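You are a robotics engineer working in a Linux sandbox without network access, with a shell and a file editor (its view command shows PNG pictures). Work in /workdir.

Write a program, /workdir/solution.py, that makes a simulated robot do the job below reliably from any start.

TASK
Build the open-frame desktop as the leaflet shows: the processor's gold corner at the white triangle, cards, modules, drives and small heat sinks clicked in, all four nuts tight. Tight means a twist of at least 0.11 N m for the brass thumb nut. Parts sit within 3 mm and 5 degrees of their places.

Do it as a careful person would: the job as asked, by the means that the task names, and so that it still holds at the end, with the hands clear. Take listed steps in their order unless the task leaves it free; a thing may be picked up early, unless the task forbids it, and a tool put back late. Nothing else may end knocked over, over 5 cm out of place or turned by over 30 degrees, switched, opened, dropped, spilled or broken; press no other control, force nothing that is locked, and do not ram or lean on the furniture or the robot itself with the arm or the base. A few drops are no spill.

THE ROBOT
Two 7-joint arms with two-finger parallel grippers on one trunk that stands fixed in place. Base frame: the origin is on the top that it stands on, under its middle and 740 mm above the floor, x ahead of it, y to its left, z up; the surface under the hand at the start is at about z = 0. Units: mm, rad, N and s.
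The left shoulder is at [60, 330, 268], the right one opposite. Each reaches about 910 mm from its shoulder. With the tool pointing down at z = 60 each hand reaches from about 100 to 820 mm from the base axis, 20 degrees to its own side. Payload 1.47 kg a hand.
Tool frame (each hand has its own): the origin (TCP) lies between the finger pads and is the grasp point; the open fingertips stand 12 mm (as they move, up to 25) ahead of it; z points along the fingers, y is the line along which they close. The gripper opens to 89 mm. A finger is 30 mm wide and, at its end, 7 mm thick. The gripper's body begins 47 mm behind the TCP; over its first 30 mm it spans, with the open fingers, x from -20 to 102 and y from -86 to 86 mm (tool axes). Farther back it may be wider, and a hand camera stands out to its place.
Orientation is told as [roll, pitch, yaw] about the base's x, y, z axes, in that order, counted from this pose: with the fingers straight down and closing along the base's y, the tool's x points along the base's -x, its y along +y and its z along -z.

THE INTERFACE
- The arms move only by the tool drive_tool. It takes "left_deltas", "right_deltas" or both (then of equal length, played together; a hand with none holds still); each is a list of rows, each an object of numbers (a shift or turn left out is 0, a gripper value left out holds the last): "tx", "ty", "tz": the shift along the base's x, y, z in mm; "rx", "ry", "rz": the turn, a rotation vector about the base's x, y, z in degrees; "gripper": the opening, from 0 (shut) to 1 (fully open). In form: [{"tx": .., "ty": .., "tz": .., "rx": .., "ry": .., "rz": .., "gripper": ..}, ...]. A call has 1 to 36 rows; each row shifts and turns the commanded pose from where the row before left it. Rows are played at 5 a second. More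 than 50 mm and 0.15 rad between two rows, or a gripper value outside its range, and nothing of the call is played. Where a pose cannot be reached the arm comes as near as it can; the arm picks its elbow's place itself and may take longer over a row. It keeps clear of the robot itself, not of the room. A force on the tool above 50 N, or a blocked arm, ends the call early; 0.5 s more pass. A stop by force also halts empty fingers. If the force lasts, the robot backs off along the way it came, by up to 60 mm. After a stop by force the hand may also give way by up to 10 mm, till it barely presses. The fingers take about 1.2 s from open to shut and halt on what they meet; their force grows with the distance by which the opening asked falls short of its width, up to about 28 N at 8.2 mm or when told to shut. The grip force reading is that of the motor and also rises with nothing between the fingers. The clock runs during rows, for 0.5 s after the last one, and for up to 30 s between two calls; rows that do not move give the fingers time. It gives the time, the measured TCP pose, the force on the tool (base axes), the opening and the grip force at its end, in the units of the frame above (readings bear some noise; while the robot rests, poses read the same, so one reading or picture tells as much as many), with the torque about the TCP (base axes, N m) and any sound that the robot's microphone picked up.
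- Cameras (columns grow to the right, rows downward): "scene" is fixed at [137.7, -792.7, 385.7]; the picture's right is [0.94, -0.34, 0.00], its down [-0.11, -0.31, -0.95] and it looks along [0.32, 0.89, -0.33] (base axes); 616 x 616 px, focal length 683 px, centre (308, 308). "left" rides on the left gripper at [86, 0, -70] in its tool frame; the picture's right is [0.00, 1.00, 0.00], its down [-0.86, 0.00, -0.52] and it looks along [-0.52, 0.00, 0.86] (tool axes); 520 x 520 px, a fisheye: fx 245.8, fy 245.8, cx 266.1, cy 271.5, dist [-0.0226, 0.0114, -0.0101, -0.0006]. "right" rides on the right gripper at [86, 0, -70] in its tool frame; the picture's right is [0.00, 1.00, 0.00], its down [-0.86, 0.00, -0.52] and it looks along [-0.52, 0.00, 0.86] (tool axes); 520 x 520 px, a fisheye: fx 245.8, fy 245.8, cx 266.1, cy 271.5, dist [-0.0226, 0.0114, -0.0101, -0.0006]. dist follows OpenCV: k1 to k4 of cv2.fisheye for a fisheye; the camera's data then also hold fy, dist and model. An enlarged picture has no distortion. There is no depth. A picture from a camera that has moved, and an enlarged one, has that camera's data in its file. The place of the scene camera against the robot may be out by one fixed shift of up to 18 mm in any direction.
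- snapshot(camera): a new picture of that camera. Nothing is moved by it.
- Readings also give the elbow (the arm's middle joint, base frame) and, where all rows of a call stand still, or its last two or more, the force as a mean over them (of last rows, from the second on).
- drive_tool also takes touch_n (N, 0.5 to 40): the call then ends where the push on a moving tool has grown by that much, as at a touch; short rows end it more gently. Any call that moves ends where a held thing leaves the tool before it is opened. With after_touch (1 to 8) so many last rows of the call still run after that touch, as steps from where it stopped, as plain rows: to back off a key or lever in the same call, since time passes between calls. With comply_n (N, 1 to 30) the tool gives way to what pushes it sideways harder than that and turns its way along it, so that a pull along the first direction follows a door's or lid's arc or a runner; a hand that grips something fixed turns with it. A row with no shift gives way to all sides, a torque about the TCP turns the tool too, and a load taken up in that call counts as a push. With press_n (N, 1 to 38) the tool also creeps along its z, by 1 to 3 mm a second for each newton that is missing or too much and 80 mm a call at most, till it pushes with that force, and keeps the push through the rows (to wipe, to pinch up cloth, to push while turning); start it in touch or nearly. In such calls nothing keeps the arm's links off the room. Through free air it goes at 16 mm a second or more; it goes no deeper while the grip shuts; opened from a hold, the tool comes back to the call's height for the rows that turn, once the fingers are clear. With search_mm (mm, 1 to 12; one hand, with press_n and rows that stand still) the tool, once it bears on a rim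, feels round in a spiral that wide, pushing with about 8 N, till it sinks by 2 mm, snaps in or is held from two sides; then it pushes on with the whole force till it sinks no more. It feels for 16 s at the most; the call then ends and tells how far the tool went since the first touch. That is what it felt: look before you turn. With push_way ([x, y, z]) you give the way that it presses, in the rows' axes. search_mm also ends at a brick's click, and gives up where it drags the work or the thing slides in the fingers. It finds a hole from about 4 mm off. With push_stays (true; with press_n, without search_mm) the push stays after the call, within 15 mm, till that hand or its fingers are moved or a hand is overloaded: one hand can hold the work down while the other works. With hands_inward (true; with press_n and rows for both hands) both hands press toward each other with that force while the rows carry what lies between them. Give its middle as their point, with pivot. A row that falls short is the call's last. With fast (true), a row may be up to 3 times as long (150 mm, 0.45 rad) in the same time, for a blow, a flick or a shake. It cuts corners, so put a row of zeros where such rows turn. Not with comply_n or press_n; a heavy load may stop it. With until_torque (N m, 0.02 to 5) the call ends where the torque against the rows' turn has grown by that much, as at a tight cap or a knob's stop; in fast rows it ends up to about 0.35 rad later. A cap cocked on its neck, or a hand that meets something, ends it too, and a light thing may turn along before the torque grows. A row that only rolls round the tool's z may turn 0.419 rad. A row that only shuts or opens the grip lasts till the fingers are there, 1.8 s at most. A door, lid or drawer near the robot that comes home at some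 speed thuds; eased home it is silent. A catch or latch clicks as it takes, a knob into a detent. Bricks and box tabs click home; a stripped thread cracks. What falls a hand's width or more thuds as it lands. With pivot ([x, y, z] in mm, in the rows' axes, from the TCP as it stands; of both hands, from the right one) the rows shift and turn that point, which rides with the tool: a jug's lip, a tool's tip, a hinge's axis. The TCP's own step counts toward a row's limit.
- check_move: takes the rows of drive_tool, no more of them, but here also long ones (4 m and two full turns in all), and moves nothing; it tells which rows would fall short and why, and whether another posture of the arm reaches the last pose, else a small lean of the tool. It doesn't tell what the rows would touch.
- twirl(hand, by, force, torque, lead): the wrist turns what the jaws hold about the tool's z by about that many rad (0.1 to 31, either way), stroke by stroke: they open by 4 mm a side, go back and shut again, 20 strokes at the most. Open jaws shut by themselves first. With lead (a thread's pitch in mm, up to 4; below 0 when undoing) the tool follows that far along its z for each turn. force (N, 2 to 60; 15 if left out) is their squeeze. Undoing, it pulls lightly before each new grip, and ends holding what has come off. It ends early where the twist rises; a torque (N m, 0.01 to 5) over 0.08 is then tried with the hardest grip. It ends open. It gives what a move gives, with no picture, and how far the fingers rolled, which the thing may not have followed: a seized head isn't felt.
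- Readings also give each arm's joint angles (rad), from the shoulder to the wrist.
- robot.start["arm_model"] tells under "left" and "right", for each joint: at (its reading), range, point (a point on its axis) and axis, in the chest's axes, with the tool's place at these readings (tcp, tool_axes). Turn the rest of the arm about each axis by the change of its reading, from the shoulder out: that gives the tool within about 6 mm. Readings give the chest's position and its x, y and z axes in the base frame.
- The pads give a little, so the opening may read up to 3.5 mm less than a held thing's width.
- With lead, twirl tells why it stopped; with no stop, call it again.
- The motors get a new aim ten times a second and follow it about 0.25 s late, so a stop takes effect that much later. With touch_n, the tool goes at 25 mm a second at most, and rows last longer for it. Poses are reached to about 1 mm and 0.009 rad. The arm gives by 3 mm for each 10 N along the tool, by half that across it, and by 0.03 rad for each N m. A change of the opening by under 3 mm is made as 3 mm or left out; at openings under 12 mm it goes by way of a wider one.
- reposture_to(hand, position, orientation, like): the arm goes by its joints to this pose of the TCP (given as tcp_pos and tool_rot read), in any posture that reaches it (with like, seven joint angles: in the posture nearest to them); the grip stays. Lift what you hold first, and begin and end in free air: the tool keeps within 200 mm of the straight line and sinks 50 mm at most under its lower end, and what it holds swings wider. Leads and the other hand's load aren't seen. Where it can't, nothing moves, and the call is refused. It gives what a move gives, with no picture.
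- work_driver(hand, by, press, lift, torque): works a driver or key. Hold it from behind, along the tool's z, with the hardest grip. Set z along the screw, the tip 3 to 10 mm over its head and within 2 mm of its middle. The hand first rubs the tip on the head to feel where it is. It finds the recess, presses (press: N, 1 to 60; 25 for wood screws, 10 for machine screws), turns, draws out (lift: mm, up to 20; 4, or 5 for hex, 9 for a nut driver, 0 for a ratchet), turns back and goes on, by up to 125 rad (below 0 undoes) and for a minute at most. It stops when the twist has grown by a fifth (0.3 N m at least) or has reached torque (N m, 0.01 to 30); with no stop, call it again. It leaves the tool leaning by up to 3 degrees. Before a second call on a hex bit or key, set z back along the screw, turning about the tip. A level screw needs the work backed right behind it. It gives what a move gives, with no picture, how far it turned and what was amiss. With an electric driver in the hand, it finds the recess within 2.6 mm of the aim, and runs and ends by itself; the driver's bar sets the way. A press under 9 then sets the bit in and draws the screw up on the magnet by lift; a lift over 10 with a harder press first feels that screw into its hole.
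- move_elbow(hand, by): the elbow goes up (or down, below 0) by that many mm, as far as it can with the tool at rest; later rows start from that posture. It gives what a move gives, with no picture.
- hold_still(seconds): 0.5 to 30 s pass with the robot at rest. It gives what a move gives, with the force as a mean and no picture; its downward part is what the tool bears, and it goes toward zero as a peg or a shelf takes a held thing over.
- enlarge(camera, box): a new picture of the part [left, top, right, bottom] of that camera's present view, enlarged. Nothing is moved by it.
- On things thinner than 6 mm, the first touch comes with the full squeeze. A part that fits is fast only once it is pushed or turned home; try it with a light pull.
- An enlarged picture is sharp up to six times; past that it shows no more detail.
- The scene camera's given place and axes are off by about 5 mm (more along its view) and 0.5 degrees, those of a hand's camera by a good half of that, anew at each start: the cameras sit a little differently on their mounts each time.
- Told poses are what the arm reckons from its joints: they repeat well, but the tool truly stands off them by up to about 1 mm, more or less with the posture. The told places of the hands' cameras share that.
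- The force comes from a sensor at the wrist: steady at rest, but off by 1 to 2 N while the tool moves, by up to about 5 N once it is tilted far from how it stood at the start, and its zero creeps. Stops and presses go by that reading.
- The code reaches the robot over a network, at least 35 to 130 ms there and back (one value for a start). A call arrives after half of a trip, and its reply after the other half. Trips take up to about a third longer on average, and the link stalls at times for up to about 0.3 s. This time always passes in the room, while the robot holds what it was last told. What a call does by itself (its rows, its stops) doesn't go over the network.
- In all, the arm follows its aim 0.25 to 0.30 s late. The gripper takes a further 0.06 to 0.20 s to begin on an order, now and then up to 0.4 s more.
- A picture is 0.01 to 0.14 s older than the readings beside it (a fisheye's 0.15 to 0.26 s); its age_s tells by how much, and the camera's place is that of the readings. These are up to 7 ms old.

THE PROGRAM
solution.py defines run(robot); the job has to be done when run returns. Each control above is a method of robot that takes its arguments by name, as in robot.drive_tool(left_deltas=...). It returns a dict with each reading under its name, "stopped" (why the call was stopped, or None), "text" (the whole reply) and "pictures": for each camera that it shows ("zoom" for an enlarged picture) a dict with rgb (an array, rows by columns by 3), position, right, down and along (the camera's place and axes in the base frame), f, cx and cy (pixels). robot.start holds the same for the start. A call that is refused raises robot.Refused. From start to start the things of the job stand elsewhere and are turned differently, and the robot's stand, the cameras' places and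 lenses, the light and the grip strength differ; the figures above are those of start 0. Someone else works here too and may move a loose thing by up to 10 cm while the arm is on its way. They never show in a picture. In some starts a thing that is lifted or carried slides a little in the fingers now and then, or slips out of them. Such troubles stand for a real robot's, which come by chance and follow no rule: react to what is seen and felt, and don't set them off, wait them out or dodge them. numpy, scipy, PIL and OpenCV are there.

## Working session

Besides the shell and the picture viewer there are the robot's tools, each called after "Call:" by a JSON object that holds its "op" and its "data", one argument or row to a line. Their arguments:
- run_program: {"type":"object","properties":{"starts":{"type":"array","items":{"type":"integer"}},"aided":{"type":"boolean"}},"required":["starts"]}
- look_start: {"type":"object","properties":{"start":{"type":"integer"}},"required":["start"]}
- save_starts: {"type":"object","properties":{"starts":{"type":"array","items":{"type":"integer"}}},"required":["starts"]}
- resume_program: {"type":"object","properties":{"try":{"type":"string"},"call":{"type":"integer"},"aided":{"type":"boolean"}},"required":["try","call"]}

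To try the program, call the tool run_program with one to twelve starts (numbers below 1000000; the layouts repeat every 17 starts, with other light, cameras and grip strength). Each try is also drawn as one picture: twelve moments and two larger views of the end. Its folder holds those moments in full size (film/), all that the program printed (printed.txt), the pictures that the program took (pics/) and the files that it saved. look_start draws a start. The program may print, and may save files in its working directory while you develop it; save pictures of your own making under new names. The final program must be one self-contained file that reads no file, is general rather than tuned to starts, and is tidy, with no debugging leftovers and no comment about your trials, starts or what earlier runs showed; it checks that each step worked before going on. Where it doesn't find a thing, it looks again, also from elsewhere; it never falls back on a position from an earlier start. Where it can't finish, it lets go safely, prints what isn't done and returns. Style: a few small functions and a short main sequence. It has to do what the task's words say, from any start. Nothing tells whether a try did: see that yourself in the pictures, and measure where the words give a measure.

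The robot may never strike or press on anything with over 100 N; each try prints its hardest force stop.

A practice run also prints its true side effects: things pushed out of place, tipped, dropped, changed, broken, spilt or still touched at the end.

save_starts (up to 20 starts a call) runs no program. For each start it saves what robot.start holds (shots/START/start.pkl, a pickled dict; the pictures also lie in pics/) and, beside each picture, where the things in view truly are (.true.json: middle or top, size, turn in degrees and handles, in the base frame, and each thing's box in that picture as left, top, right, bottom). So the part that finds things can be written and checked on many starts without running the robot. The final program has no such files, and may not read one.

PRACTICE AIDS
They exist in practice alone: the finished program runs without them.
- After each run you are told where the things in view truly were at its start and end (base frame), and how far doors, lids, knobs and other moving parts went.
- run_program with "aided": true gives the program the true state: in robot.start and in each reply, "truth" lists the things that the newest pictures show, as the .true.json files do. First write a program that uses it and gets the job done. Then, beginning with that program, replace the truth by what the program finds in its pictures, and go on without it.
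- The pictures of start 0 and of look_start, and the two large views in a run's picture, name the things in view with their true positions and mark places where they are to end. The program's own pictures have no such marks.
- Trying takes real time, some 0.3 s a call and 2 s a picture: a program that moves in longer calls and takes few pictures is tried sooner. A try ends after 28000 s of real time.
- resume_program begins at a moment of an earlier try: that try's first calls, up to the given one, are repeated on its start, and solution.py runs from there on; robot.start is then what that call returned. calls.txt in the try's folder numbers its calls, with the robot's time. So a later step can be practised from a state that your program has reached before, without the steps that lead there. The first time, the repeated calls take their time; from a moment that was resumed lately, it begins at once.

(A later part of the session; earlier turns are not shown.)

```bash
cd /workdir; cat src/e_robot.py src/f_models.py
```

```text
POSTURES = [(0, 0), (0.6, 0), (-0.6, 0), (0, 1.5), (0, -1.5), (1.1, 0), (-1.1, 0)]  # elbow swivel, wrist twist
NO_BOXES = Boxes.of([])


def strain(joints):
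    """How awkward postures are."""
    return (np.abs(joints[..., 2]) + np.abs(joints[..., 4]) + np.abs(joints[..., 6]) / 2) / 4 + 0.15 / np.abs(joints[..., 5])


class Arm(Kinematics):
    """One arm: its readings, its hand camera and its moves."""

    def __init__(self, robot, side):
        super().__init__(robot.start, side)
        self.robot, self.side = robot, side
        self.other = self.held = None
        self.read(robot.start)
        self.aim = self.place
        self.parked = np.array([0 if side == "left" else -0.5, -1, 0, 2.5, 0, 1.64, 0])
        self.mount, self.gains = np.eye(4), np.ones(3)  # the camera's true pose in its told one, and its white balance
        self.first_view = self.view_of(robot.start["pictures"][side])

    def read(self, reply):
        self.joints, self.gap = np.array(reply[self.side + "_joint angles"]), reply[self.side + "_finger_gap"]
        turn = Rotation.from_euler("xyz", reply[self.side + "_tool_rot"]).as_rotvec()
        self.place = pose(reply[self.side + "_tcp_pos"], turn) @ TOOL_DOWN
        self.force = np.array(reply[self.side + "_contact_force"])

    def call(self, control, **arguments):
        try:
            reply = getattr(self.robot, control)(**arguments)
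        except self.robot.Refused as refusal:
            raise Trouble(f"{control} was refused: {refusal}") from None
        self.read(reply)
        self.other.read(reply)
        if reply["stopped"] or "press_n" in arguments or control == "twirl":
            self.aim = self.place
        return reply

    def hand(self):
        """The hand and what it holds, in the tool's axes."""
        return hand_boxes(self.gap) + (self.held.body.at(self.held.local) if self.held else NO_BOXES)

    def boxes(self, joints):
        return self.link_boxes(joints) + hand_boxes(self.gap).at(self.tool(joints))

    def room_for(self, joints, hand, scene):
        """The clearance of the arm, and of a hand on it, from the scene and from the arm itself."""
        links, hand = self.link_boxes(joints), hand.at(self.tool(joints))
        upper, fore = links[:5], links[10:]
        return np.minimum.reduce([links[2:].clearance(scene) - 8, hand.clearance(scene),
                                  (hand + fore).clearance(upper) - 8, hand.clearance(links[5:10]) - 8])

    def postures(self, stops, hand, scene, margin):
        """For each of many ways, a posture at its first stop from which the tool gets to the others; and whether there is one."""
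        joints, found = np.zeros((len(stops[0]), 7)), np.zeros(len(stops[0]), bool)
        for swivel, twist in POSTURES:
            left = np.flatnonzero(~found)
            for k, tools in enumerate(stops):
                if len(left) and k == 0:
                    bent, reached = self.solve(tools[left], self.guess(tools[left], swivel, twist), swivel)
                    joints[left] = bent
                elif len(left):
                    bent, reached = self.solve(tools[left], joints[left], rounds=8)
                if len(left):
                    left = left[reached][self.room_for(bent[reached], NO_BOXES if k else hand, scene) >= (0 if k else margin)]
            found[left] = True
        return joints, found

    def route(self, goal, scene):
        """Postures by way of which the arm gets to the goal without touching anything."""
        hand, ends = self.hand(), np.array([self.joints, goal])
        margin = min(20, self.room_for(ends, hand, scene).min() - 1.5)

        def free(a, b):
            steps = np.linspace(a, b, 2 + int(np.abs(b - a).max() / 0.04))
            return self.room_for(steps, hand, scene).min() >= margin

        def detours(end, spread):
            shifts = np.array([(0, 0, 0), (0, 0, 50), (0, 0, 110), (0, 0, 190)] * 3, float)
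            shifts[4:] += RNG.normal(0, spread, (8, 3))
            vias, reached = self.solve(pose(shifts) @ self.tool(end), end, rounds=10)
            return [end] + [via for via in vias[1:][reached[1:]] if free(end, via)]

        if free(*ends):
            return [goal]
        for spread in (40, 80, 120, 120):
            pairs = itertools.product(detours(ends[0], spread), detours(ends[1], spread))
            for a, b in sorted(pairs, key=lambda vias: np.abs(np.diff([ends[0], *vias, goal], axis=0)).sum())[1:50]:
                if free(a, b):
                    return [via for via in (a, b) if np.abs(via - ends).max(1).min() > 1e-6] + [goal]
        raise Trouble(f"there is no free way for the {self.side} arm")

    def travel(self, goal, scene):
        if np.abs(goal - self.joints).max() < 0.01:
            return
        for joints in self.route(goal, scene):
            tool = self.tool(joints)
            turn = Rotation.from_matrix((tool @ inv(TOOL_DOWN))[:3, :3]).as_euler("xyz")
            reply = self.call("reposture_to", hand=self.side, position=tool[:3, 3].tolist(),
                              orientation=turn.tolist(), like=joints.tolist())
            if reply["stopped"]:
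                raise Trouble(reply["stopped"])
            self.aim = tool

    def drive(self, rows, **options):
        return self.call("drive_tool", **{self.side + "_deltas": rows}, **options)

    def slide(self, goal, speed=150, **options):
        """Takes the tool along a straight line. Tells whether it got there."""
        step = step_between(self.aim, goal)
        count = int(np.clip(np.ceil(max(np.linalg.norm(step[:3]) * 5 / speed, np.linalg.norm(step[3:]) / 0.12)), 1, 36))
        row = dict(zip(("tx", "ty", "tz", "rx", "ry", "rz"), (np.r_[step[:3], step[3:] / DEG] / count).tolist()))
        self.aim = goal
        return not self.drive([row] * count, **options)["stopped"]

    def reach(self, goal, **options):
        """Slides the tool to the goal, and then takes up what it fell short by."""
        arrived = self.slide(goal, **options)
        for _ in range(3):
            miss = step_between(self.place, goal)
            if not arrived or np.abs(miss * [1, 1, 1, 60, 60, 60]).max() < 0.15:
                break
            arrived = self.slide(nudged(self.aim, miss), **options)
        return arrived

    def open_to(self, gap):
        self.drive([{"gripper": float(np.clip(gap / OPEN, 0, 1))}])

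    def view_of(self, picture):
        view = View(picture, self.mount, self.gains, [(hand_shape(round(self.gap)), self.place)])
        self.gains = view.gains
        return view

    def look_at(self, points):
        """An enlarged picture that holds the points."""
        self.call("hold_still", seconds=0.5)
        pixels = pixels_of(self.first_view.lens, placed(inv(self.place @ CAMERA_IN_TOOL @ self.mount), points)).clip(60, 460)
        middle, half = (pixels.max(0) + pixels.min(0)) / 2, np.clip(np.ptp(pixels, axis=0).max() / 2, 42, 170)
        box = np.r_[middle - half, middle + half].clip(20, 500)
        return self.view_of(self.robot.enlarge(camera=self.side, box=box.tolist())["pictures"]["zoom"])

    def viewpoint(self, target, distance, scene, unlike=(), heading=None):
        """A posture from which the camera sees the target from above, if possible from a new side."""
        count = 160
        lean, bearing = 40 * DEG * RNG.random(count), 2 * np.pi * RNG.random(count)
        sights = pose(turn=lean[:, None] * np.c_[np.cos(bearing), np.sin(bearing), np.zeros(count)])
        yaw = 2 * np.pi * RNG.random(count) if heading is None else heading + RNG.normal(0, 0.2, count)
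        cameras = pose(target) @ sights @ backed(downward(np.zeros(3), yaw), distance) @ pose(turn=np.pi / 2 * Z)
        tools = cameras @ pose(turn=-16 * DEG * X) @ inv(CAMERA_IN_TOOL)
        joints, found = self.postures([tools], self.hand(), scene, 20)
        ray = Boxes.of([(0, 0, 0, 0, 60, distance - 130, 12)]).at(cameras)
        found &= np.minimum(ray.clearance(scene), ray.clearance(self.link_boxes(joints)) - 15) > 0
        cost = 2 * lean + 0.3 * np.abs(joints - self.joints).max(1) + np.abs(joints[:, 2]) / 2
        for view in unlike:
            cost += 4 * np.maximum(0, 0.55 - np.arccos(unit(target - view.camera[:3, 3]) @ cameras[:, :3, 2].T * 0.9999))
        if not found.any():
            raise Trouble(f"the {self.side} camera has no view of {np.round(target)}")
        return joints[np.argmin(np.where(found, cost, np.inf))]
# ---------------------------------------------------------------- the things of the job
# The frame's x points to the drive bays and its y to the ports. A part's origin is the middle of what goes into its seat.

#<FRAME
BOARD = 20
SOCKET = np.array([-3, 25])
STUDS = list(itertools.product((-25, 25), repeat=2))
# Colour, middle, size and height above the board.
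SLOTS = {"memory 1": ("black", -66, 25, 7, 138.5, 7), "memory 2": ("black", 60, 25, 7, 138.5, 7),
         "graphics": ("blue", -118, 35, 7.1, 89.6, 10), "network": ("white", -162, 35, 7.1, 39.6, 10),
         "power": ("white", 56, -88, 15.6, 56.6, 10), "flash": ("black", -78, -88, 6.8, 25.5, 6.5),
         "coin": ("black", -142, -88, 8.7, 25.5, 10), "chipset": ("grey", -4, -88, 27.8, 27.8, 2.5),
         "regulator": ("grey", -3, 80, 49.8, 9.8, 2.3)}
BAYS = {"orange": (131, -30), "teal": (131, 15), "purple": (131, 60)}
FRAME = ([box("white", -175, 175, -130, 130, 0, 10), block("green", -48, 0, 244, 244, BOARD - 1.6, BOARD),
          block("black", *SOCKET, 43, 43, BOARD, BOARD + 3.8), block("gold", *SOCKET, 32.1, 32.1, BOARD, BOARD + 4),
          box("black", 92, 170, -46, 76, 10, 12), box("metal", -168, -104, 103, 111, BOARD, BOARD + 11.5)]
         + [block(colour, x, y, x_size, y_size, BOARD, BOARD + top) for colour, x, y, x_size, y_size, top in SLOTS.values()]
         + [block("black", x, y, 76.5, 16, 12, 38.4) for x, y in BAYS.values()]
         + [box("metal", x0, x1, 104, 124, BOARD, BOARD + top) for x0, x1, top in
            ((-78, -61, 28), (-56, -40, 16), (-34, -4, 12), (2, 20, 30), (27, 42, 16))]
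         + [block("black", x, y, size, size, BOARD, BOARD + 0.5) for x, y, size in
            ((-134, 60, 8), (-134, 30, 10), (-110, -85, 14), (-42, -65, 8), (-42, -105, 10))])
FRAME_BODY = bounds(FRAME) + Boxes.of([(x, x, y, y, BOARD, 78, 2.5) for x, y in SOCKET + STUDS]
                                      + [(-110, -90, -60, 95, BOARD, BOARD + 8), (-40, 40, -60, -30, BOARD, BOARD + 8)])
#>
#<LEAFLET
LEAFLET = [prism("white", [(0, 0), (262, 150), (0, 150)], -212, 212, 1)]
LEAFLET_BODY = Boxes.of([(0, 80, -215, 215, -40, 302, 6)]).at(pose(turn=np.arctan2(150, 262) * Y))
#>
#<PARTS_RACK
DRIVE_HOLDERS = {"orange": (132, 40, 8), "teal": (132, 85, 8), "purple": (132, -5, 8)}
MEMORY_HOLDERS = {"memory 2": (44, 0, 8), "memory 1": (0, 0, 8)}
PARTS_RACK = ([box("grey", -58, 179, -29, 109, 0, 8), block("grey", 0, 0, 22, 22, 8, 18), block("grey", 55, 70, 15.6, 56.6, 8, 18),
               block("grey", 10, 75, 13, 23, 8, 28), block("grey", -35, 74, 8.7, 25.5, 8, 18)]
              + [block("grey", x, y, 76.5, 16, 8, 30) for x, y, _ in DRIVE_HOLDERS.values()])
#>
#<CARD_RACK
CARD_RACK = ([box("grey", -119, 68, -83.5, 83.5, 0, 8), block("grey", -54.4, -10, 7, 89.6, 8, 17.5),
              block("grey", -101.4, -11.4, 7, 39.6, 8, 17.5), block("grey", -101, 53, 12, 11, 8, 18),
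              block("grey", -101.4, -38, 8, 8, 8, 45)] + [block("grey", x, -63, 3, 8, 8, 45) for x in (-57, -37)]
             + [block("grey", x, 0, 7, 138.5, 8, 14) for x in (0, 44)]
             + [block("grey", x, y, 13, 8, 8, 35) for x in (0, 44) for y in (-62, 62)])
#>
#<PROCESSOR
PROCESSOR = [block("green", 0, 0, P(37.3), P(37.3), 0, 1.6), block("grey", 0, 0, P(30.6), P(30.6), 1.6, 4.9),
             prism("gold", [(P(-14.4), P(-14.4)), (0, P(-14.4)), (P(-14.4), 0)], 4.9, 5)]
#>
#<CHIPSET_SINK
CHIPSET_SINK = ([block("black", 0, 0, 34, 34, 0, 2), block("brass", 0, 0, 34, 34, 2, 13.9)]
                + [block("metal", x, y, 3, 3, 13.9, 14) for x, y in itertools.product(np.linspace(-15.5, 15.5, 7), repeat=2)])
#>
#<REGULATOR_SINK
REGULATOR_SINK = [block("dark", 0, 0, 56, 16, 0, 5.3)] + [block("dark", x, 0, 3, 16, 5.3, 22) for x in np.linspace(-26.5, 26.5, 11)]
#>
#<COOLER
COOLER = ([block("grey", 0, 0, 60, 60, 0, 4.5), block("metal", 0, 0, 60, 39.3, 4.5, 25.9), block("metal", 0, 0, 39.3, 60, 4.5, 25.9)]
          + [block("grey", x, y, 3, 3, 25.9, 26) for x, y in itertools.product(np.linspace(-28.5, 28.5, 12), repeat=2)
             if min(abs(x), abs(y)) < 20] + [rod("black", x, y, 2.3, 4.5, 4.6) for x, y in STUDS])
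#>
#<FAN
FAN = ([block("dark", 0, 0, 60, 60, 0, 15), rod("metal", 0, 0, 28.5, 15, 15.05), rod("white", 0, 0, 12.3, 15, 15.1)]
       + [rod("black", x, y, 2.3, 15, 15.1) for x, y in STUDS])
#>
#<NUT
NUT = [rod("yellow", 0, 0, P(4.5), 0, 3), rod("yellow", 0, 0, P(8.6), P(3), 11), rod("dark", 0, 0, P(2.1), 11, 11.1)]
#>
#<MEMORY
MEMORY = [block("black", 0, 0, 1.4, 133, 0, 8), block("red", 0, 0, P(6.5), P(132), 8, P(36))]
#>
#<POWER
POWER = ([block("white", 0, 0, P(10), P(51), 0, P(12)), block("yellow", 0, 0, 1.6, P(51.8), 12, P(41.8))]
         + [block("dark", 0, y * 17, P(12.6), P(10.5), P(28.3), P(39.5)) for y in (-1, 0, 1)]
         + [rod("metal", y * 17, P(20), P(3.8), -6.5, 6.5, 0) for y in (-1, 0, 1)])
#>
#<FLASH
FLASH = [block("black", 0, 0, 1.4, 20, 0, 8), block("blue", 0, 0, P(6.2), P(22.8), 8, P(44))]
#>
#<COIN
COIN = [rod("grey", 0, 10, 10, -1.6, 1.6, 0)]
#>
#<NETWORK
BRACKET = [box("metal", -2.7, 15.2, 82, 83, 10, 72), box("metal", -2.7, 15.2, 83, 92.5, 71, 72)]
NETWORK = BRACKET + [block("gold", 0, 0, 1.7, 32, 1.2, 5.4), block("green", 0, 0, 1.6, 33.8, 0, 10),
                     box("green", -0.8, 0.8, -30, 82, 10, 62), box("black", 0.8, 9.8, 0, 24, 24, 48),
                     box("grey", 0.8, 14, 60.5, 82, 18, 34), box("grey", 0.8, 14, 60.5, 82, 40, 56)]
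GRAPHICS = BRACKET + [block("gold", 0, 0, 1.7, 82, 1.2, 5.4), block("black", 0, 0, 1.6, 83.8, 0, 10),
                      box("black", -0.8, 0.8, -66, 82, 10, 62), box("dark", 0.8, 14.6, -62, 70, 12.3, 59.7),
                      box("grey", 0.8, 8, -62, 70, 59.7, 60), rod("metal", 2, 36, 22.3, 14.6, 14.7, 0),
                      rod("dark", 2, 36, 9.8, 14.6, 14.8, 0)]
#>
#<DRIVE
DRIVE = [block("dark", 0, 0, P(69.5), P(10), 0, P(90)), block("metal", 0, 0, P(58), 10.2, P(22), P(83))]
#>


def drive(colour):
    return DRIVE + [block(colour, 0, 0, 69, 11.5, 90, 106)]
```

```bash
cd /workdir; cat src/g_parts.py src/h_bench.py src/i_find.py
```

```text
class Thing:
    """Something on the table. It may rest on, or be held by, a base that it moves with."""

    def __init__(self, name, solids, body=None):
        self.name, self.shape, self.body = name, Shape(solids), bounds(solids) if body is None else body
        self.base = self.local = None

    def put(self, place, base=None):
        self.base, self.local = base, place if base is None else inv(base.place) @ place

    @property
    def place(self):
        return self.local if self.base is None else self.base.place @ self.local

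    @property
    def middle(self):
        return placed(self.place, self.shape.middle)

    def outline(self, margin=0.0):
        """The corners of a box round the thing."""
        return placed(self.place, np.array(list(itertools.product(*zip(self.shape.low - margin, self.shape.high + margin)))))


UPRIGHT = [np.eye(4)]
ON_EITHER_FACE = [pose(turn=side * np.pi / 2 * Y) for side in (1, -1)]
ON_A_FACE = ON_EITHER_FACE[:1]
ON_ITS_SIDE = [pose(turn=np.pi / 2 * X)]
SLACK = 4.0  # how far each open finger stands off what it is to grip


@dataclass
class Grips:
    """Ways to hold a part: the tool's poses in the part's axes, the widths between the fingers, and how poor each is."""
    tools: np.ndarray
    widths: np.ndarray
    costs: np.ndarray

    def __getitem__(self, which):
        return Grips(self.tools[which], self.widths[which], self.costs[which])

    def clearance(self, place, scene, slack=SLACK, spare=0.0):
        gaps = np.zeros(len(self.widths))
        for width in np.unique(self.widths):
            same = self.widths == width
            gaps[same] = hand_boxes(width + 2 * spare, slack).at(place @ self.tools[same]).clearance(scene, 5)
        return gaps


def grips_on(pinch, middle):
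    """The tool's pose, the width and the cost of many grips on two opposite faces."""
    axis, low, high = pinch[0], np.array(pinch[1::2]), np.array(pinch[2::2])
    (closing, u, v), size, centre = np.roll(np.eye(3), -axis, 0), high - low, (low + high) / 2
    shares = np.linspace(-0.5, 0.5, 21)
    face = (shares[:, None, None] * u + shares[:, None] * v).reshape(-1, 3) * size
    for angle, offset in itertools.product(np.arange(0, 360, 15) * DEG, np.arange(-56, 57, 8)):
        z = np.cos(angle) * u + np.sin(angle) * v
        x = np.cross(closing, z)
        under = face[np.abs(face @ x - offset) < 15]
        for depth in (3, 6, 10, 15, 22, 30) if len(under) > 40 else ():
            tip = (under @ z).min() + depth
            touched = under[under @ z < tip]
            spread = np.sqrt(touched.var(0).sum()) + 0.1
            lever = np.linalg.norm(np.cross(centre + touched.mean(0) - middle, closing))
            cost = (8 + lever) / (6 * spread) + 2 / depth + abs(touched.mean(0) @ x - offset) / 15
            if cost < 3:
                for side in (1, -1):
                    origin = centre + offset * x + (tip - fingertip(size[axis])) * z
                    yield pose_of_axes(origin, side * x, side * closing, z), size[axis], cost


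class Part(Thing):
    """A thing to be built in.

    seat is its place on the frame, where it fits in so many turns about the upright and goes in by depth.
    pinches are boxes whose opposite faces the fingers may grip: the axis across them, then x0, x1, y0, y1, z0, z1.
    It may be lying in those rests, or be at home: on that rack, at that place.
    """
    most_lean = 50 * DEG  # of the hand that sets it in

    def __init__(self, name, solids, seat, turns, depth, pinches, lying=(), home=None):
        super().__init__(name, solids)
        self.seats = pose(seat) @ pose(turn=np.arange(turns)[:, None] * 2 * np.pi / turns * Z)
        self.depth, self.pinches, self.lying, self.home = depth, pinches, list(lying), home

    @cached_property
    def grips(self):
        found = [grip for pinch in self.pinches for grip in grips_on(pinch, self.shape.skin[0].mean(0))]
        grips = Grips(*map(np.array, zip(*found)))
        return grips[grips.clearance(np.eye(4), self.body, spare=0.6) > 0.2]


class Nut(Part):
    most_lean = 5 * DEG


class Rack(Thing):
    """A rack, which is known by the coloured parts that stand in it."""

    def __init__(self, name, solids, stock):
        super().__init__(name, solids)
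        stock = [solid for solids, holder in stock for solid in moved(solids, pose(holder))]
        self.stock, self.stocked = Shape(stock), Shape(solids + stock)


def slot(name, height=BOARD):
    return (*SLOTS[name][1:3], height)


def across_both(x, y, z0, z1):
    return [(axis, -x, x, -y, y, z0, z1) for axis in (0, 1)]


BRACKET_PINCHES = [(1, -2.7, 15.2, 82, 92.5, 62, 72), (2, -2.7, 15.2, 76, 83, 10, 72)]


def leaflet_steps(parts_rack, card_rack):
    """The parts, step by step as the leaflet has them."""
    return [
        [Part("processor", PROCESSOR, (*SOCKET, BOARD + 4), 1, 4, across_both(15.3, 15.3, 1.6, 4.9), home=(parts_rack, (0, 0, 18)))],
        [Part("chipset heat sink", CHIPSET_SINK, slot("chipset", BOARD + 2.5), 4, 3, across_both(17, 17, 0, 14)),
         Part("regulator heat sink", REGULATOR_SINK, slot("regulator", BOARD + 2.3), 2, 3,
              across_both(28, 8, 0, 22) + [(2, -28, 28, -8, 8, 0, 22)], ON_ITS_SIDE)],
        [Part("processor cooler", COOLER, (*SOCKET, BOARD + 9), 4, 51, across_both(30, 30, 0, 26))],
        [Part("cooler fan", FAN, (*SOCKET, BOARD + 35), 4, 25, across_both(30, 30, 0, 15))],
        [Nut("thumb nut", NUT, (*(SOCKET + stud), BOARD + 50), 12, 10, across_both(8.8, 8.8, 3, 11)) for stud in STUDS],
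        [Part("memory stick", MEMORY, slot(name), 2, 7, [(0, -3.3, 3.3, -66, 66, 8, 36), (2, -0.7, 0.7, -66, 66, 0, 36)],
              ON_A_FACE, (card_rack, holder)) for name, holder in MEMORY_HOLDERS.items()],
        [Part("power module", POWER, slot("power"), 2, 10,
              [(0, -6.5, 6.5, -22, 22, 16, 39.5), (1, -0.8, 0.8, -26, 26, 12, 42), (1, -5, 5, -25.5, 25.5, 0, 12),
               (2, -5, 5, -26, 26, 0, 42)], ON_A_FACE, (parts_rack, (55, 70, 8))),
         Part("flash module", FLASH, slot("flash"), 2, 6.5, across_both(3.1, 11.4, 8, 44), ON_A_FACE, (parts_rack, (10, 75, 8))),
         Part("coin cell", COIN, slot("coin"), 2, 10, [(0, -1.6, 1.6, -7, 7, 3, 17)], ON_A_FACE, (parts_rack, (-35, 74, 8)))],
        [Part("network card", NETWORK, slot("network"), 1, 10,
              [(0, -0.8, 0.8, -30, 60, 10, 62), (0, -0.8, 9.8, 0, 24, 24, 48), (1, 0.8, 9.8, 0, 24, 24, 48),
               (2, 0.8, 9.8, 0, 24, 24, 48), (2, -0.8, 0.8, 20, 80, 10, 62), (2, -0.8, 0.8, -15, 15, 0, 62),
               (1, -0.8, 0.8, -17, 17, 0, 10), (2, 0.8, 14, 60.5, 82, 18, 56), (1, 0.8, 14, 60.5, 83, 18, 56)]
              + BRACKET_PINCHES, ON_EITHER_FACE, (card_rack, (-101.3, -11.2, 8))),
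         Part("graphics card", GRAPHICS, slot("graphics"), 1, 10,
              [(0, -0.8, 14.6, -62, 70, 12, 60), (2, -0.8, 0.8, -40, 40, 0, 62), (2, 0.8, 14.6, -62, 70, 12.3, 60),
               (2, -0.8, 0.8, 44, 80, 10, 62)] + BRACKET_PINCHES, ON_EITHER_FACE, (card_rack, (-54.3, -10, 8)))],
        [Part(colour + " disk drive", drive(colour), (*BAYS[colour], 12), 2, 26,
              [(1, -35, 35, -5.8, 5.8, 60, 106), (0, -34.8, 34.8, -5, 5, 20, 106)], ON_ITS_SIDE, (parts_rack, holder))
         for colour, holder in DRIVE_HOLDERS.items()]]
# ---------------------------------------------------------------- the bench

class Bench:
    """The two arms, the room and the things in it."""

    def __init__(self, robot):
        self.arms = left, right = Arm(robot, "left"), Arm(robot, "right")
        left.other, right.other = right, left
        self.frame, self.leaflet = Thing("frame", FRAME, FRAME_BODY), Thing("leaflet", LEAFLET, LEAFLET_BODY)
        self.racks = (Rack("parts rack", PARTS_RACK, [(drive(colour), holder) for colour, holder in DRIVE_HOLDERS.items()]),
                      Rack("card rack", CARD_RACK, [(MEMORY, holder) for holder in MEMORY_HOLDERS.values()]))
        self.steps = leaflet_steps(*self.racks)
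        self.parts = [part for step in self.steps for part in step]
        self.set_walls(680, table_edge([left.first_view], 1, 420) - 8)
        self.unknown = Boxes.of([(150, 900, -900, 900, 0, 115), (500, 900, -300, 500, 0, 270), (-200, 150, -900, 900, 0, 60)])

    def set_walls(self, back, left):
        self.back, self.left = back, left
        self.room = Boxes.of(TRUNK + [(-400, 1000, -900, 900, -200, 0), (back, 1000, -900, 900, 0, 1200),
                                      (-400, 1000, left, 1000, 0, 1200), (-400, 130, left - 25, left, 260, 1200)])
        self.walls = Shape([box("grey", back, 1200, -1200, 1200, -800, 800), box("grey", -1200, 1200, left, 1200, -800, 800)])

    def found(self, *without):
        things = self.frame, self.leaflet, *self.racks, *self.parts
        return [thing for thing in things if thing.local is not None and thing not in without]

    def sights(self, *without):
        return [(thing.shape, thing.place) for thing in self.found(*without)]

    def scene(self, arm, *without, parked=False):
        """All that the arm must keep clear of, with the other arm where it is or parked."""
        boxes = self.room + self.unknown + arm.other.boxes(arm.other.parked if parked else arm.other.joints)
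        return sum((thing.body.at(thing.place) for thing in self.found(arm.held, *without)), boxes)

    def park(self, arm):
        arm.travel(arm.parked, self.scene(arm))

    def go(self, arm, joints):
        """Takes an arm to a posture, with the other one out of the way."""
        self.park(arm.other)
        arm.travel(joints, self.scene(arm))

    def look(self, points, distance, unlike=(), heading=None, arms=None):
        """A view of the points, by the nearest arm that can get one."""
        target = points.mean(0)
        for arm in arms or sorted(self.arms, key=lambda arm: np.linalg.norm(arm.foot - target)):
            with contextlib.suppress(Trouble):
                self.go(arm, arm.viewpoint(target, distance, self.scene(arm, parked=True), unlike, heading))
                return arm.look_at(points)
        raise Trouble(f"no camera gets a view of {np.round(target)}")
# ---------------------------------------------------------------- finding things

WHOLE_TABLE = np.array([330, 100]), 520
SURE = 0.2  # the quality of a fit from which on a thing counts as seen


def ring(middle, radius):
    angles = np.arange(8) * np.pi / 4
    return middle + radius * np.c_[np.cos(angles), np.sin(angles), 0 * angles]


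def best_of(finds):
    return max(finds, key=lambda found: found[1])


def sweep(bench):
    """Views of the whole table."""
    views = []
    for y, x in itertools.product(np.linspace(bench.left - 110, -330, 5), (130, 320, 510)):
        with contextlib.suppress(Trouble):
            views.append(bench.look(ring((x, y, 0), 175), 400))
    return views


def views_round(bench, points, distance, count):
    """Views of the points from different sides."""
    views = []
    for _ in range(count):
        views.append(bench.look(points, distance, views))
    return views


def search(bench, thing, views, around, radius):
    """The most likely place of a thing near around, and its quality."""
    walls = [(bench.walls, np.eye(4))]
    if isinstance(thing, Rack):
        known, middle = bench.sights(thing, *bench.parts) + walls, thing.stock.middle
        return best_of(fit(thing.stocked, place @ pose(middle, turn * Z) @ pose(-middle), showing(views, placed(place, middle)),
                           np.array([3, 3, 0.3, 0.003, 0.003, 0.04]), known, finest=0.35) for turn in (0, np.pi)
                       for place, _ in hunt(thing.stock, UPRIGHT, views, around, radius + 60, known, floors=(8, 8))[:3])
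    if not isinstance(thing, Part):
        known, spin = [(bench.frame.shape, bench.frame.place)] if thing is bench.leaflet else [], 0.25 if thing is bench.leaflet else np.pi
        return best_of(hunt(thing.shape, UPRIGHT, views, around, radius, known, spin=spin)[0] for _ in range(2))
    known, under = bench.sights(thing, *bench.racks) + walls, [(rack.shape, rack.place) for rack in bench.racks]
    if thing.home is None:
        return hunt(thing.shape, UPRIGHT + thing.lying, views, around, radius, known, under)[0]
    home, finds = thing.home[0].place @ pose(thing.home[1]), []
    if np.linalg.norm(placed(home, thing.shape.middle)[:2] - around[:2]) < 1.5 * radius:
        finds.append(fit(thing.shape, home, showing(views, home[:3, 3]), np.array([1.2, 1.2, 0.4, 0.04, 0.04, 0.02]), known + under))
    if not finds or finds[0][1] < 0.45:
        finds += hunt(thing.shape, UPRIGHT, views, around, radius, known, under, 0.15, (home[2, 3] - 1, home[2, 3] + 1))[:1] if radius < 300 else []
        finds += hunt(thing.shape, thing.lying or UPRIGHT, views, around, radius, known, under, 0.3, (0, 9))[:1]
    return best_of(finds)


def locate(bench, thing):
    """Finds a thing from close by: where it was last seen, else round there, else anywhere on the table."""
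    for widening in range(4):
        if widening == 1:
            thing.put(search(bench, thing, views_round(bench, ring(thing.middle, 170), 400, 2), thing.middle, 150)[0])
        elif widening:
            thing.put(search(bench, thing, sweep(bench), *WHOLE_TABLE)[0])
        with contextlib.suppress(Trouble):
            views = views_round(bench, thing.outline(14), max(260, 190 + thing.shape.radius), 2)
            place, quality = search(bench, thing, views, thing.middle, 20)
            if quality > SURE:
                thing.put(place)
                return views
    raise Trouble(f"the {thing.name} was not found")


def calibrate(bench, arm):
    """Finds how the arm's camera sits on its mount, from views of the frame with the hand turned four ways."""
    frame = bench.frame
    middle = placed(frame.place, np.array([-45.0, 0, BOARD]))
    bearing = np.arctan2(*(middle - arm.foot)[1::-1])
    views = []
    for heading in (50, 135, 225, 310):
        with contextlib.suppress(Trouble):
            views.append(bench.look(ring(middle, 135), 280, heading=bearing + heading * DEG, arms=[arm]))
    if len(views) < 2:
        return 0.0
    place, quality = fit(frame.shape, frame.place, views, np.array([5, 5, 0.5, 0.002, 0.002, 0.02]),
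                         mount_spread=np.array([3, 3, 3, 0.005, 0.005, 0.005]))
    if quality > SURE:
        frame.put(place)
    else:
        arm.mount[:] = np.eye(4)
    return quality


def survey(bench):
    """Calibrates the cameras, and finds the walls and every thing."""
    views = [arm.first_view for arm in bench.arms]
    bench.frame.put(search(bench, bench.frame, views, np.array([330, 130]), 200)[0])
    for arm in bench.arms:
        if calibrate(bench, arm) < SURE:
            locate(bench, bench.frame)
            calibrate(bench, arm)
    leaflet = search(bench, bench.leaflet, views, np.array([620, 100]), 200)
    bench.leaflet.put(leaflet[0])
    bench.unknown = bench.unknown[[0, 2]]
    views = sweep(bench)
    bench.leaflet.put(best_of([leaflet, search(bench, bench.leaflet, views, bench.leaflet.middle, 120)])[0])
    bench.set_walls(table_edge(views, 0, bench.leaflet.place[0, 3] + 120), table_edge(views, 1, bench.left - 40) + 6)
    for rack in bench.racks:
        rack.put(search(bench, rack, views, *WHOLE_TABLE)[0])
        views += locate(bench, rack)
    for part in sorted(bench.parts, key=lambda part: (part.home is None, -part.shape.radius)):
        part.put(search(bench, part, views, *WHOLE_TABLE)[0])
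    bench.unknown = Boxes.of([(195, 400, -40, 200, 0, 60)]).at(bench.racks[0].place)
```

```bash
cd /workdir; cat src/j_plan.py src/k_work.py exp.py devlog.py build.py
```

```text
# ---------------------------------------------------------------- choosing grips

APPROACH = 65.0  # how far short of a grip the hand stops to look
LIFT = 60.0
HOVER = 40.0  # how far above its seat's mouth a part stops
HANDOVER = 3.0  # the cost of passing a part to the other hand


def kinds_of(tools, costs):
    """The usable grips from the cheapest on, the cheapest one of each way of turning the hand, and each grip's way."""
    order = np.argsort(costs)[:np.isfinite(costs).sum()]
    _, firsts, kinds = np.unique(tools[order, :3, :3].round(2) + 0, axis=0, return_index=True, return_inverse=True)
    return order, order[firsts], kinds.ravel()


def usable(bench, arm, part, grips, place, stops_of, most_lean):
    """The cost of each grip with the part at a place, infinite where the arm cannot use it, and the postures to arrive in."""
    scene, tools = bench.scene(arm, part, parked=True), place @ grips.tools
    lean = np.arccos(np.clip(-tools[:, 2, 2], -1, 1))
    upright, gaps, joints = (lean < most_lean) & np.isfinite(grips.costs), np.zeros(len(tools)), np.zeros((len(tools), 7))
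    gaps[upright] = grips[upright].clearance(place, scene)
    costs = np.where(gaps > 0.8, grips.costs + 1.5 / np.maximum(gaps, 0.8) + 3 * (lean / most_lean) ** 1.5, np.inf)
    order, firsts, kinds = kinds_of(tools, costs)
    if len(order):
        postures, found = arm.postures(stops_of(tools[firsts]), hand_boxes(30), scene, 5)
        costs[order] += np.where(found, strain(postures), np.inf)[kinds]
        joints[order] = postures[kinds]
    return Grips(grips.tools, grips.widths, costs), joints


def at_pick(bench, arm, part, grips):
    return usable(bench, arm, part, grips, part.place, lambda tools: [backed(tools, APPROACH), tools, raised(tools, LIFT)], 80 * DEG)


def at_seat(bench, arm, part, grips):
    """The cost of setting the part in with each grip, the best of its seats for that, and the postures to arrive in."""
    options = [usable(bench, arm, part, grips, bench.frame.place @ seat,
                      lambda tools: [raised(tools, part.depth + HOVER), tools, backed(tools, APPROACH)], part.most_lean)
               for seat in part.seats]
    costs, joints = np.array([option.costs for option, _ in options]), np.array([joints for _, joints in options])
    best, off_centre = costs.argmin(0), np.linalg.norm(placed(grips.tools, 15 * Z)[:, :2], axis=1)
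    return costs.min(0) + off_centre / 30, part.seats[best], joints[best, np.arange(len(best))]


def handed_on(part, grips):
    """The part's grips with the cost of taking it over from one of the given grips, and from which."""
    firsts = kinds_of(grips.tools, grips.costs)[1]
    givers = firsts[np.argsort(grips.costs[firsts] + RNG.random(len(firsts)))[:30]]
    costs = np.full((len(givers), len(part.grips.costs)), np.inf)
    for row, giver in zip(costs, givers):
        apart = part.grips.tools[:, :3, 2] @ grips.tools[giver, :3, 2] < 0.3
        gaps = part.grips[apart].clearance(np.eye(4), hand_boxes(grips.widths[giver], SLACK).at(grips.tools[giver]))
        row[apart] = np.where(gaps > 2, grips.costs[giver] + HANDOVER + 4 / np.maximum(gaps, 2), np.inf)
    return Grips(part.grips.tools, part.grips.widths, part.grips.costs + costs.min(0)), givers[costs.argmin(0)]


def choose(bench, part, options):
    """From pairs of an arm and its possible grips: the best arm, and the grips by which the part goes from hand to hand."""
    best, least = None, np.inf
    stages = [(arm, [grips], []) for arm, grips in options]
    for first, layers, links in stages:
        if np.isfinite(layers[-1].costs).any():
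            costs = at_seat(bench, first.other if len(links) % 2 else first, part, layers[-1])[0]
            if costs.min() < least:
                chain = [np.argmin(costs + 0.1 * RNG.random(len(costs)))]
                for link in links[::-1]:
                    chain.insert(0, link[chain[0]])
                best, least = (first, [layer[[k]] for layer, k in zip(layers, chain)]), costs.min()
            if len(links) < 2 and layers[-1].costs.min() + HANDOVER + 2 < least:
                takers, link = handed_on(part, layers[-1])
                stages.append((first, layers + [takers], links + [link]))
    if best is None:
        raise Trouble(f"no grip gets the {part.name} into its place")
    return best


def meeting(bench, giver, part, grip):
    """Postures of both arms in which the giver shows the part, and the other hand stands ready for the grip."""
    taker, count = giver.other, 3000
    places = pose(RNG.uniform((220, -150, 130), (450, 200, 320), (count, 3)), Rotation.random(count, RNG).as_rotvec())
    gives, takes = places @ inv(part.local), places @ grip.tools[0]
    natural = sum(tools[:, :3, 2] @ unit(np.array([100, -arm.foot[1], -400])) for arm, tools in ((giver, gives), (taker, takes)))
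    chosen = np.argsort(-natural)[:120]
    gives, takes, scene = gives[chosen], takes[chosen], bench.scene(giver, parked=True)
    give_joints, given = giver.postures([gives, backed(gives, APPROACH)], giver.hand(), scene, 20)
    take_joints, taken = taker.postures([backed(takes, APPROACH), takes], hand_boxes(grip.widths[0], SLACK),
                                        bench.scene(taker, part, parked=True), 20)
    closed = taker.solve(takes, take_joints, rounds=8)[0]
    room = np.minimum(giver.boxes(give_joints).clearance(taker.link_boxes(closed)),
                      giver.link_boxes(give_joints).clearance(taker.boxes(closed)))
    costs = np.where(given & taken & (room > 15), strain(give_joints) + strain(take_joints) + places[chosen, 2, 3] / 200, np.inf)
    if np.isinf(costs.min()):
        raise Trouble(f"the hands cannot meet at the {part.name}")
    return give_joints[costs.argmin()], take_joints[costs.argmin()]
# ---------------------------------------------------------------- handling parts

def take(bench, arm, part, grip, joints):
    """Closes the hand on a part that lies ready or that the other hand shows."""
    width = grip.widths[0]
    arm.open_to(width + 2 * SLACK)
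    arm.travel(joints, bench.scene(arm))
    others = bench.sights(part) + [(hand_shape(round(arm.other.gap)), arm.other.place)]
    place, quality = fit(part.shape, part.place, [arm.look_at(part.outline(8))], np.array([1.5, 1.5, 0.8, 0.015, 0.015, 0.03]), others)
    if quality < SURE / 2:
        raise Trouble(f"the {part.name} is no longer where it was")
    part.put(place, part.base)
    tool = place @ grip.tools[0]
    arrived = arm.reach(backed(tool, 12 + part.shape.radius / 4), speed=80) and arm.reach(tool, touch_n=5)
    if arrived or np.linalg.norm(step_between(arm.place, tool)[:3]) < 1.5:
        arm.open_to(0)
        if -4 < arm.gap - width < 2:
            arm.held = part
            part.put(arm.place @ inv(grip.tools[0]), arm)
            return
    gap = arm.gap
    withdraw(arm, width)
    raise Trouble(f"the fingers missed the {part.name}: {gap} {width} {arrived}")


def withdraw(arm, width):
    """Opens the hand and takes it back."""
    arm.held = None
    arm.open_to(width + 2 * SLACK)
    arm.slide(backed(arm.place, APPROACH), speed=100)


def check_hold(bench, arm):
    """Measures how the part sits in the hand."""
    part = arm.held
    view = arm.look_at(part.outline(4))
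    place, quality = fit(part.shape, part.place, [view], np.array([1.5, 0.7, 1.5, 0.012, 0.05, 0.012]), bench.sights(part), arm.place)
    if quality < SURE / 2:
        raise Trouble(f"the {part.name} has slipped")
    part.put(place, arm)


def check_frame(bench, arm, seat):
    """Measures where the frame stands, by the camera that is to guide the part."""
    frame = bench.frame
    below = (arm.place @ CAMERA_IN_TOOL)[:3, 3] * [1, 1, 0] + BOARD * Z
    view = arm.look_at(ring(0.7 * (frame.place @ seat)[:3, 3] + 0.3 * below, 75))
    place, quality = fit(frame.shape, frame.place, [view], np.array([1.5, 1.5, 0.8, 0.003, 0.003, 0.006]), bench.sights(frame))
    if quality < SURE / 2:
        raise Trouble("the frame is no longer where it was")
    frame.put(place)


def pick(bench, part):
    arm, (grip, *_) = choose(bench, part, [(arm, at_pick(bench, arm, part, part.grips)[0]) for arm in bench.arms])
    usable_grip, joints = at_pick(bench, arm, part, grip)
    if np.isinf(usable_grip.costs[0]):
        raise Trouble(f"the {part.name} is out of reach")
    bench.park(arm.other)
    take(bench, arm, part, grip, joints[0])
    arm.slide(raised(arm.place, 15), speed=25)
    arm.slide(raised(arm.aim, LIFT - 15), speed=80)
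    return arm


def held_grip(arm):
    return Grips(inv(arm.held.local)[None], np.array([max(arm.gap, 0) + 1]), np.zeros(1))


def hand_over(bench, giver, grip):
    part = giver.held
    give_joints, take_joints = meeting(bench, giver, part, grip)
    bench.go(giver, give_joints)
    check_hold(bench, giver)
    take(bench, giver.other, part, grip, take_joints)
    withdraw(giver, giver.gap)
    return giver.other


def fetch(bench, part):
    """Picks the part up, and passes it from hand to hand till it is held so that it can go in."""
    arm = pick(bench, part)
    for _ in range(4):
        check_hold(bench, arm)
        _, (_, *onward) = choose(bench, part, [(arm, held_grip(arm))])
        if not onward:
            return arm
        arm = hand_over(bench, arm, onward[0])
    raise Trouble(f"the {part.name} keeps changing hands")


def offer(bench, arm):
    """Brings the held part just above its seat, and gives that seat."""
    part = arm.held
    _, (seat,), (joints,) = at_seat(bench, arm, part, held_grip(arm))
    bench.go(arm, joints)
    for height in (6, 2.5):
        check_hold(bench, arm)
        check_frame(bench, arm, seat)
        arm.reach(raised(bench.frame.place @ seat, part.depth + height) @ inv(part.local), touch_n=4)
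    return seat
import sys; sys.path.insert(0,'/workdir')
import devlog, traceback
from devlog import log, r
def run(robot):
    devlog.install(globals()); robot=devlog.Spy(robot)
    bench=Bench(robot); survey(bench); devlog.save_state(bench,'survey'); log('walls',bench.back,bench.left)
    for k,part in enumerate(bench.parts[:5]):
        log('=====',part.name); devlog.save_state(bench,k)
        try:
            locate(bench,part); arm=fetch(bench,part); seat=offer(bench,arm); S=bench.frame.place@seat
            def h(tag): log('HEIGHT',tag,r(step_between(S,part.place)[:3],2))
            arm.slide(raised(S,-4)@inv(part.local),touch_n=3); h('touch')
            for f in (4,10,20,30):
                arm.drive([{'tz':0}]*5,press_n=f,push_way=[0,0,-1]); h(f)
                if f==4 and part.place[2,3]-S[2,3]>max(2.5,part.depth-4): arm.drive([{'tz':0}]*5,press_n=10,push_way=[0,0,-1],search_mm=3); h('search')
            check_hold(bench,arm); h('seen'); part.put(part.place,bench.frame); withdraw(arm,arm.gap)
            place,q=standing(bench,arm,part); log('STANDING',r(step_between(S,place)*[1,1,1,57,57,57]))
        except Trouble as e:
            log('FAILED',e); break
    devlog.save_state(bench,'end')
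def standing(bench,arm,part):
    return fit(part.shape,part.place,[arm.look_at(part.outline(10))],np.array([1,1,2,.02,.02,.02]),bench.sights(part))
"""logging wrappers used only while developing"""
import pickle,time,sys,os,functools,numpy as np,cv2
sys.path.insert(0,'/workdir')
LOG=open('dev.txt','w'); N=[0]; T0=time.time(); TRUTH={}; ROBOT=[None]; FITS=[]
def log(*a): print(*a,file=LOG,flush=True)
def r(x,n=1): return (np.round(np.asarray(x,float),n)+0).tolist()
class Spy:
    def __init__(s,robot): s._r=robot; s.start=robot.start; s.Refused=robot.Refused; s.last=None
    def __getattr__(s,name):
        f=getattr(s._r,name)
        def g(**k):
            N[0]+=1
            try: rep=f(**k)
            except s.Refused as e: log(N[0],name,'REFUSED',e); raise
            for t in rep.get('truth') or []: TRUTH.setdefault(t['name'],[]).append((N[0],t))
            if name not in('enlarge','snapshot'):
                s.last=rep; opts={a:b for a,b in k.items() if not a.endswith('_deltas') and a not in('like','position','orientation')}
                side=k.get('hand') or ('left' if 'left_deltas' in k else 'right' if 'right_deltas' in k else None)
                rows=k.get(str(side)+'_deltas'); d=''
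                if rows: d='%dx'%len(rows)+str({a:round(b*(1 if a=='gripper' else len(rows)),2) for a,b in rows[0].items() if abs(b)>.004 or a=='gripper'})
                extra={a:b for a,b in rep.items() if b and not a.startswith(('left','right','chest')) and a not in('text','pictures','time','truth')}
                if 'stopped' in extra: extra['stopped']=extra['stopped'].split(':',1)[-1][:70]
                if side: log(' ',N[0],'t%.0f'%rep['time'],name[:5],side[0],d.replace("'",''),str(opts).replace("'",''),'->',r(rep[side+'_tcp_pos']),'F',r(rep[side+'_contact_force']),'g',rep[side+'_finger_gap'],extra or '')
                if name=='twirl' or 'search_mm' in k: log('     TEXT',' | '.join(l for l in rep['text'].split('\n') if not l.startswith(('left_','right_','chest','time')))[:600])
            return rep
        return g
def install(G):
    fit0=G['fit']; depth=[0]
    def wrap(name,show=None):
        f=G[name]
        @functools.wraps(f)
        def g(*a,**k):
            t0=time.time(); depth[0]+=1
            try: out=f(*a,**k)
            except G['Trouble'] as e: log(name,'TROUBLE',e); raise
            finally: depth[0]-=1
            if show: log(name,show(a,k,out),'(%.1fs)'%(time.time()-t0))
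            return out
        G[name]=g
    def near(name,p):
        c=[t['centre'] for n,t in TRUTH.get(name,TRUTH.get('brass '+name,[]))[-12:]]
        return r(min((p-np.array(x) for x in c),key=np.linalg.norm)) if c else ''
    wrap('search',lambda a,k,o:'%s r%d q%.2f at %s up %s err %s'%(a[1].name,a[4],o[1],r(G['placed'](o[0],a[1].shape.middle)),r(o[0][2,:3],2),near(a[1].name,G['placed'](o[0],a[1].shape.middle))))
    wrap('calibrate',lambda a,k,o:'%s q%.2f %s'%(a[1].side,o,r(G['step_between'](np.eye(4),a[1].mount)*[1,1,1,1e3,1e3,1e3])))
    wrap('choose',lambda a,k,o:'%s %s %s'%(a[1].name,o[0].side,[(r(g.widths[0]),r(g.tools[0,:3,3],0),r(g.tools[0,:3,2],2),r(g.costs[0])) for g in o[1]]))
    for n in('locate','meeting','take','offer'): wrap(n)
    def fit(shape,guess,views,spread,others=(),axes=np.eye(4),**k):
        out=fit0(shape,guess,views,spread,others,axes,**k); who=sys._getframe(1).f_code.co_name
        if who in('take','check_hold','check_frame','check_seat','standing'):
            c=G['pose'](shape.middle); d=G['step_between'](guess@c,out[0]@c); R=axes[:3,:3]
            log('  fit',who,'#%d'%N[0],'q%.2f'%out[1],'d',r(d[:3]@R,2),r(d[3:]@R*57.3),'f%d'%views[0].lens['f'])
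            FITS.append((N[0],who)); os.makedirs('ov',exist_ok=True); v=views[0]
            im=(255*(v.rgb/255)**.7).astype(np.uint8); p=G['placed'](out[0],shape.edges[0]); p=p[v.sees(p,[(shape,out[0])]+list(others))]
            u=np.rint(v.pixels(p)).astype(int); im[u[:,1],u[:,0]]=(255,0,255); cv2.imwrite('ov/%04d_%s.jpg'%(N[0],who),im[:,:,::-1])
            pickle.dump(dict(solids=shape.solids,guess=guess,out=out,spread=spread,axes=axes,others=[(s.solids,p) for s,p in others],
                views=[dict(jpg=cv2.imencode('.png',v.rgb)[1],lens=v.lens,told=v.told,mount=v.mount.copy(),gains=v.gains,riders=[(s.solids,p) for s,p in v.riders]) for v in views]),open('ov/%04d_%s.pkl'%(N[0],who),'wb'))
        return out
    G['fit']=fit
def save_state(b,tag):
    things=[b.frame,b.leaflet,*b.racks,*b.parts]; bases=things+list(b.arms)
    pickle.dump(dict(n=N[0],walls=(b.back,b.left),unknown=(b.unknown.poses,b.unknown.half,b.unknown.radius),arms=[(a.mount,a.gains,a.aim,a.first_view.lens) for a in b.arms],
      things=[(t.name,t.local,bases.index(t.base) if t.base else None,getattr(t,'done',False)) for t in things]),open('state_%s.pkl'%tag,'wb')); log('STATE',tag,'call',N[0],'real %.0f'%(time.time()-T0))
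def load_state(G,b,path):
    s=pickle.load(open(path,'rb')); things=[b.frame,b.leaflet,*b.racks,*b.parts]; bases=things+list(b.arms); N[0]=s['n']
    b.set_walls(*s['walls']); b.unknown=G['Boxes'](*s['unknown'])
    for a,(m,g,aim,_) in zip(b.arms,s['arms']): a.mount[:]=m; a.gains=g; a.aim=aim
    for t,(n,l,k,done) in zip(things,s['things']): t.local=l; t.base=None if k is None else bases[k]; t.done=done
import glob,sys,re
def text(f):
    s=open(f).read()
    s=re.sub(r'^#[<>].*\n','',s,flags=re.M)
    return re.sub(r'\bP\((-?[\d.]+)\)',lambda m:'%g'%(round(float(m.group(1)),1)+0),s).strip('\n')
core='\n\n\n'.join(text(f) for f in sorted(glob.glob('/workdir/src/[a-z]_*.py')))+'\n'
open('/workdir/core.py','w').write(core)
if len(sys.argv)>1:
    open('/workdir/solution.py','w').write(core+''.join('\n\n'+open(f).read() for f in sys.argv[1:] if f!='final'))
```

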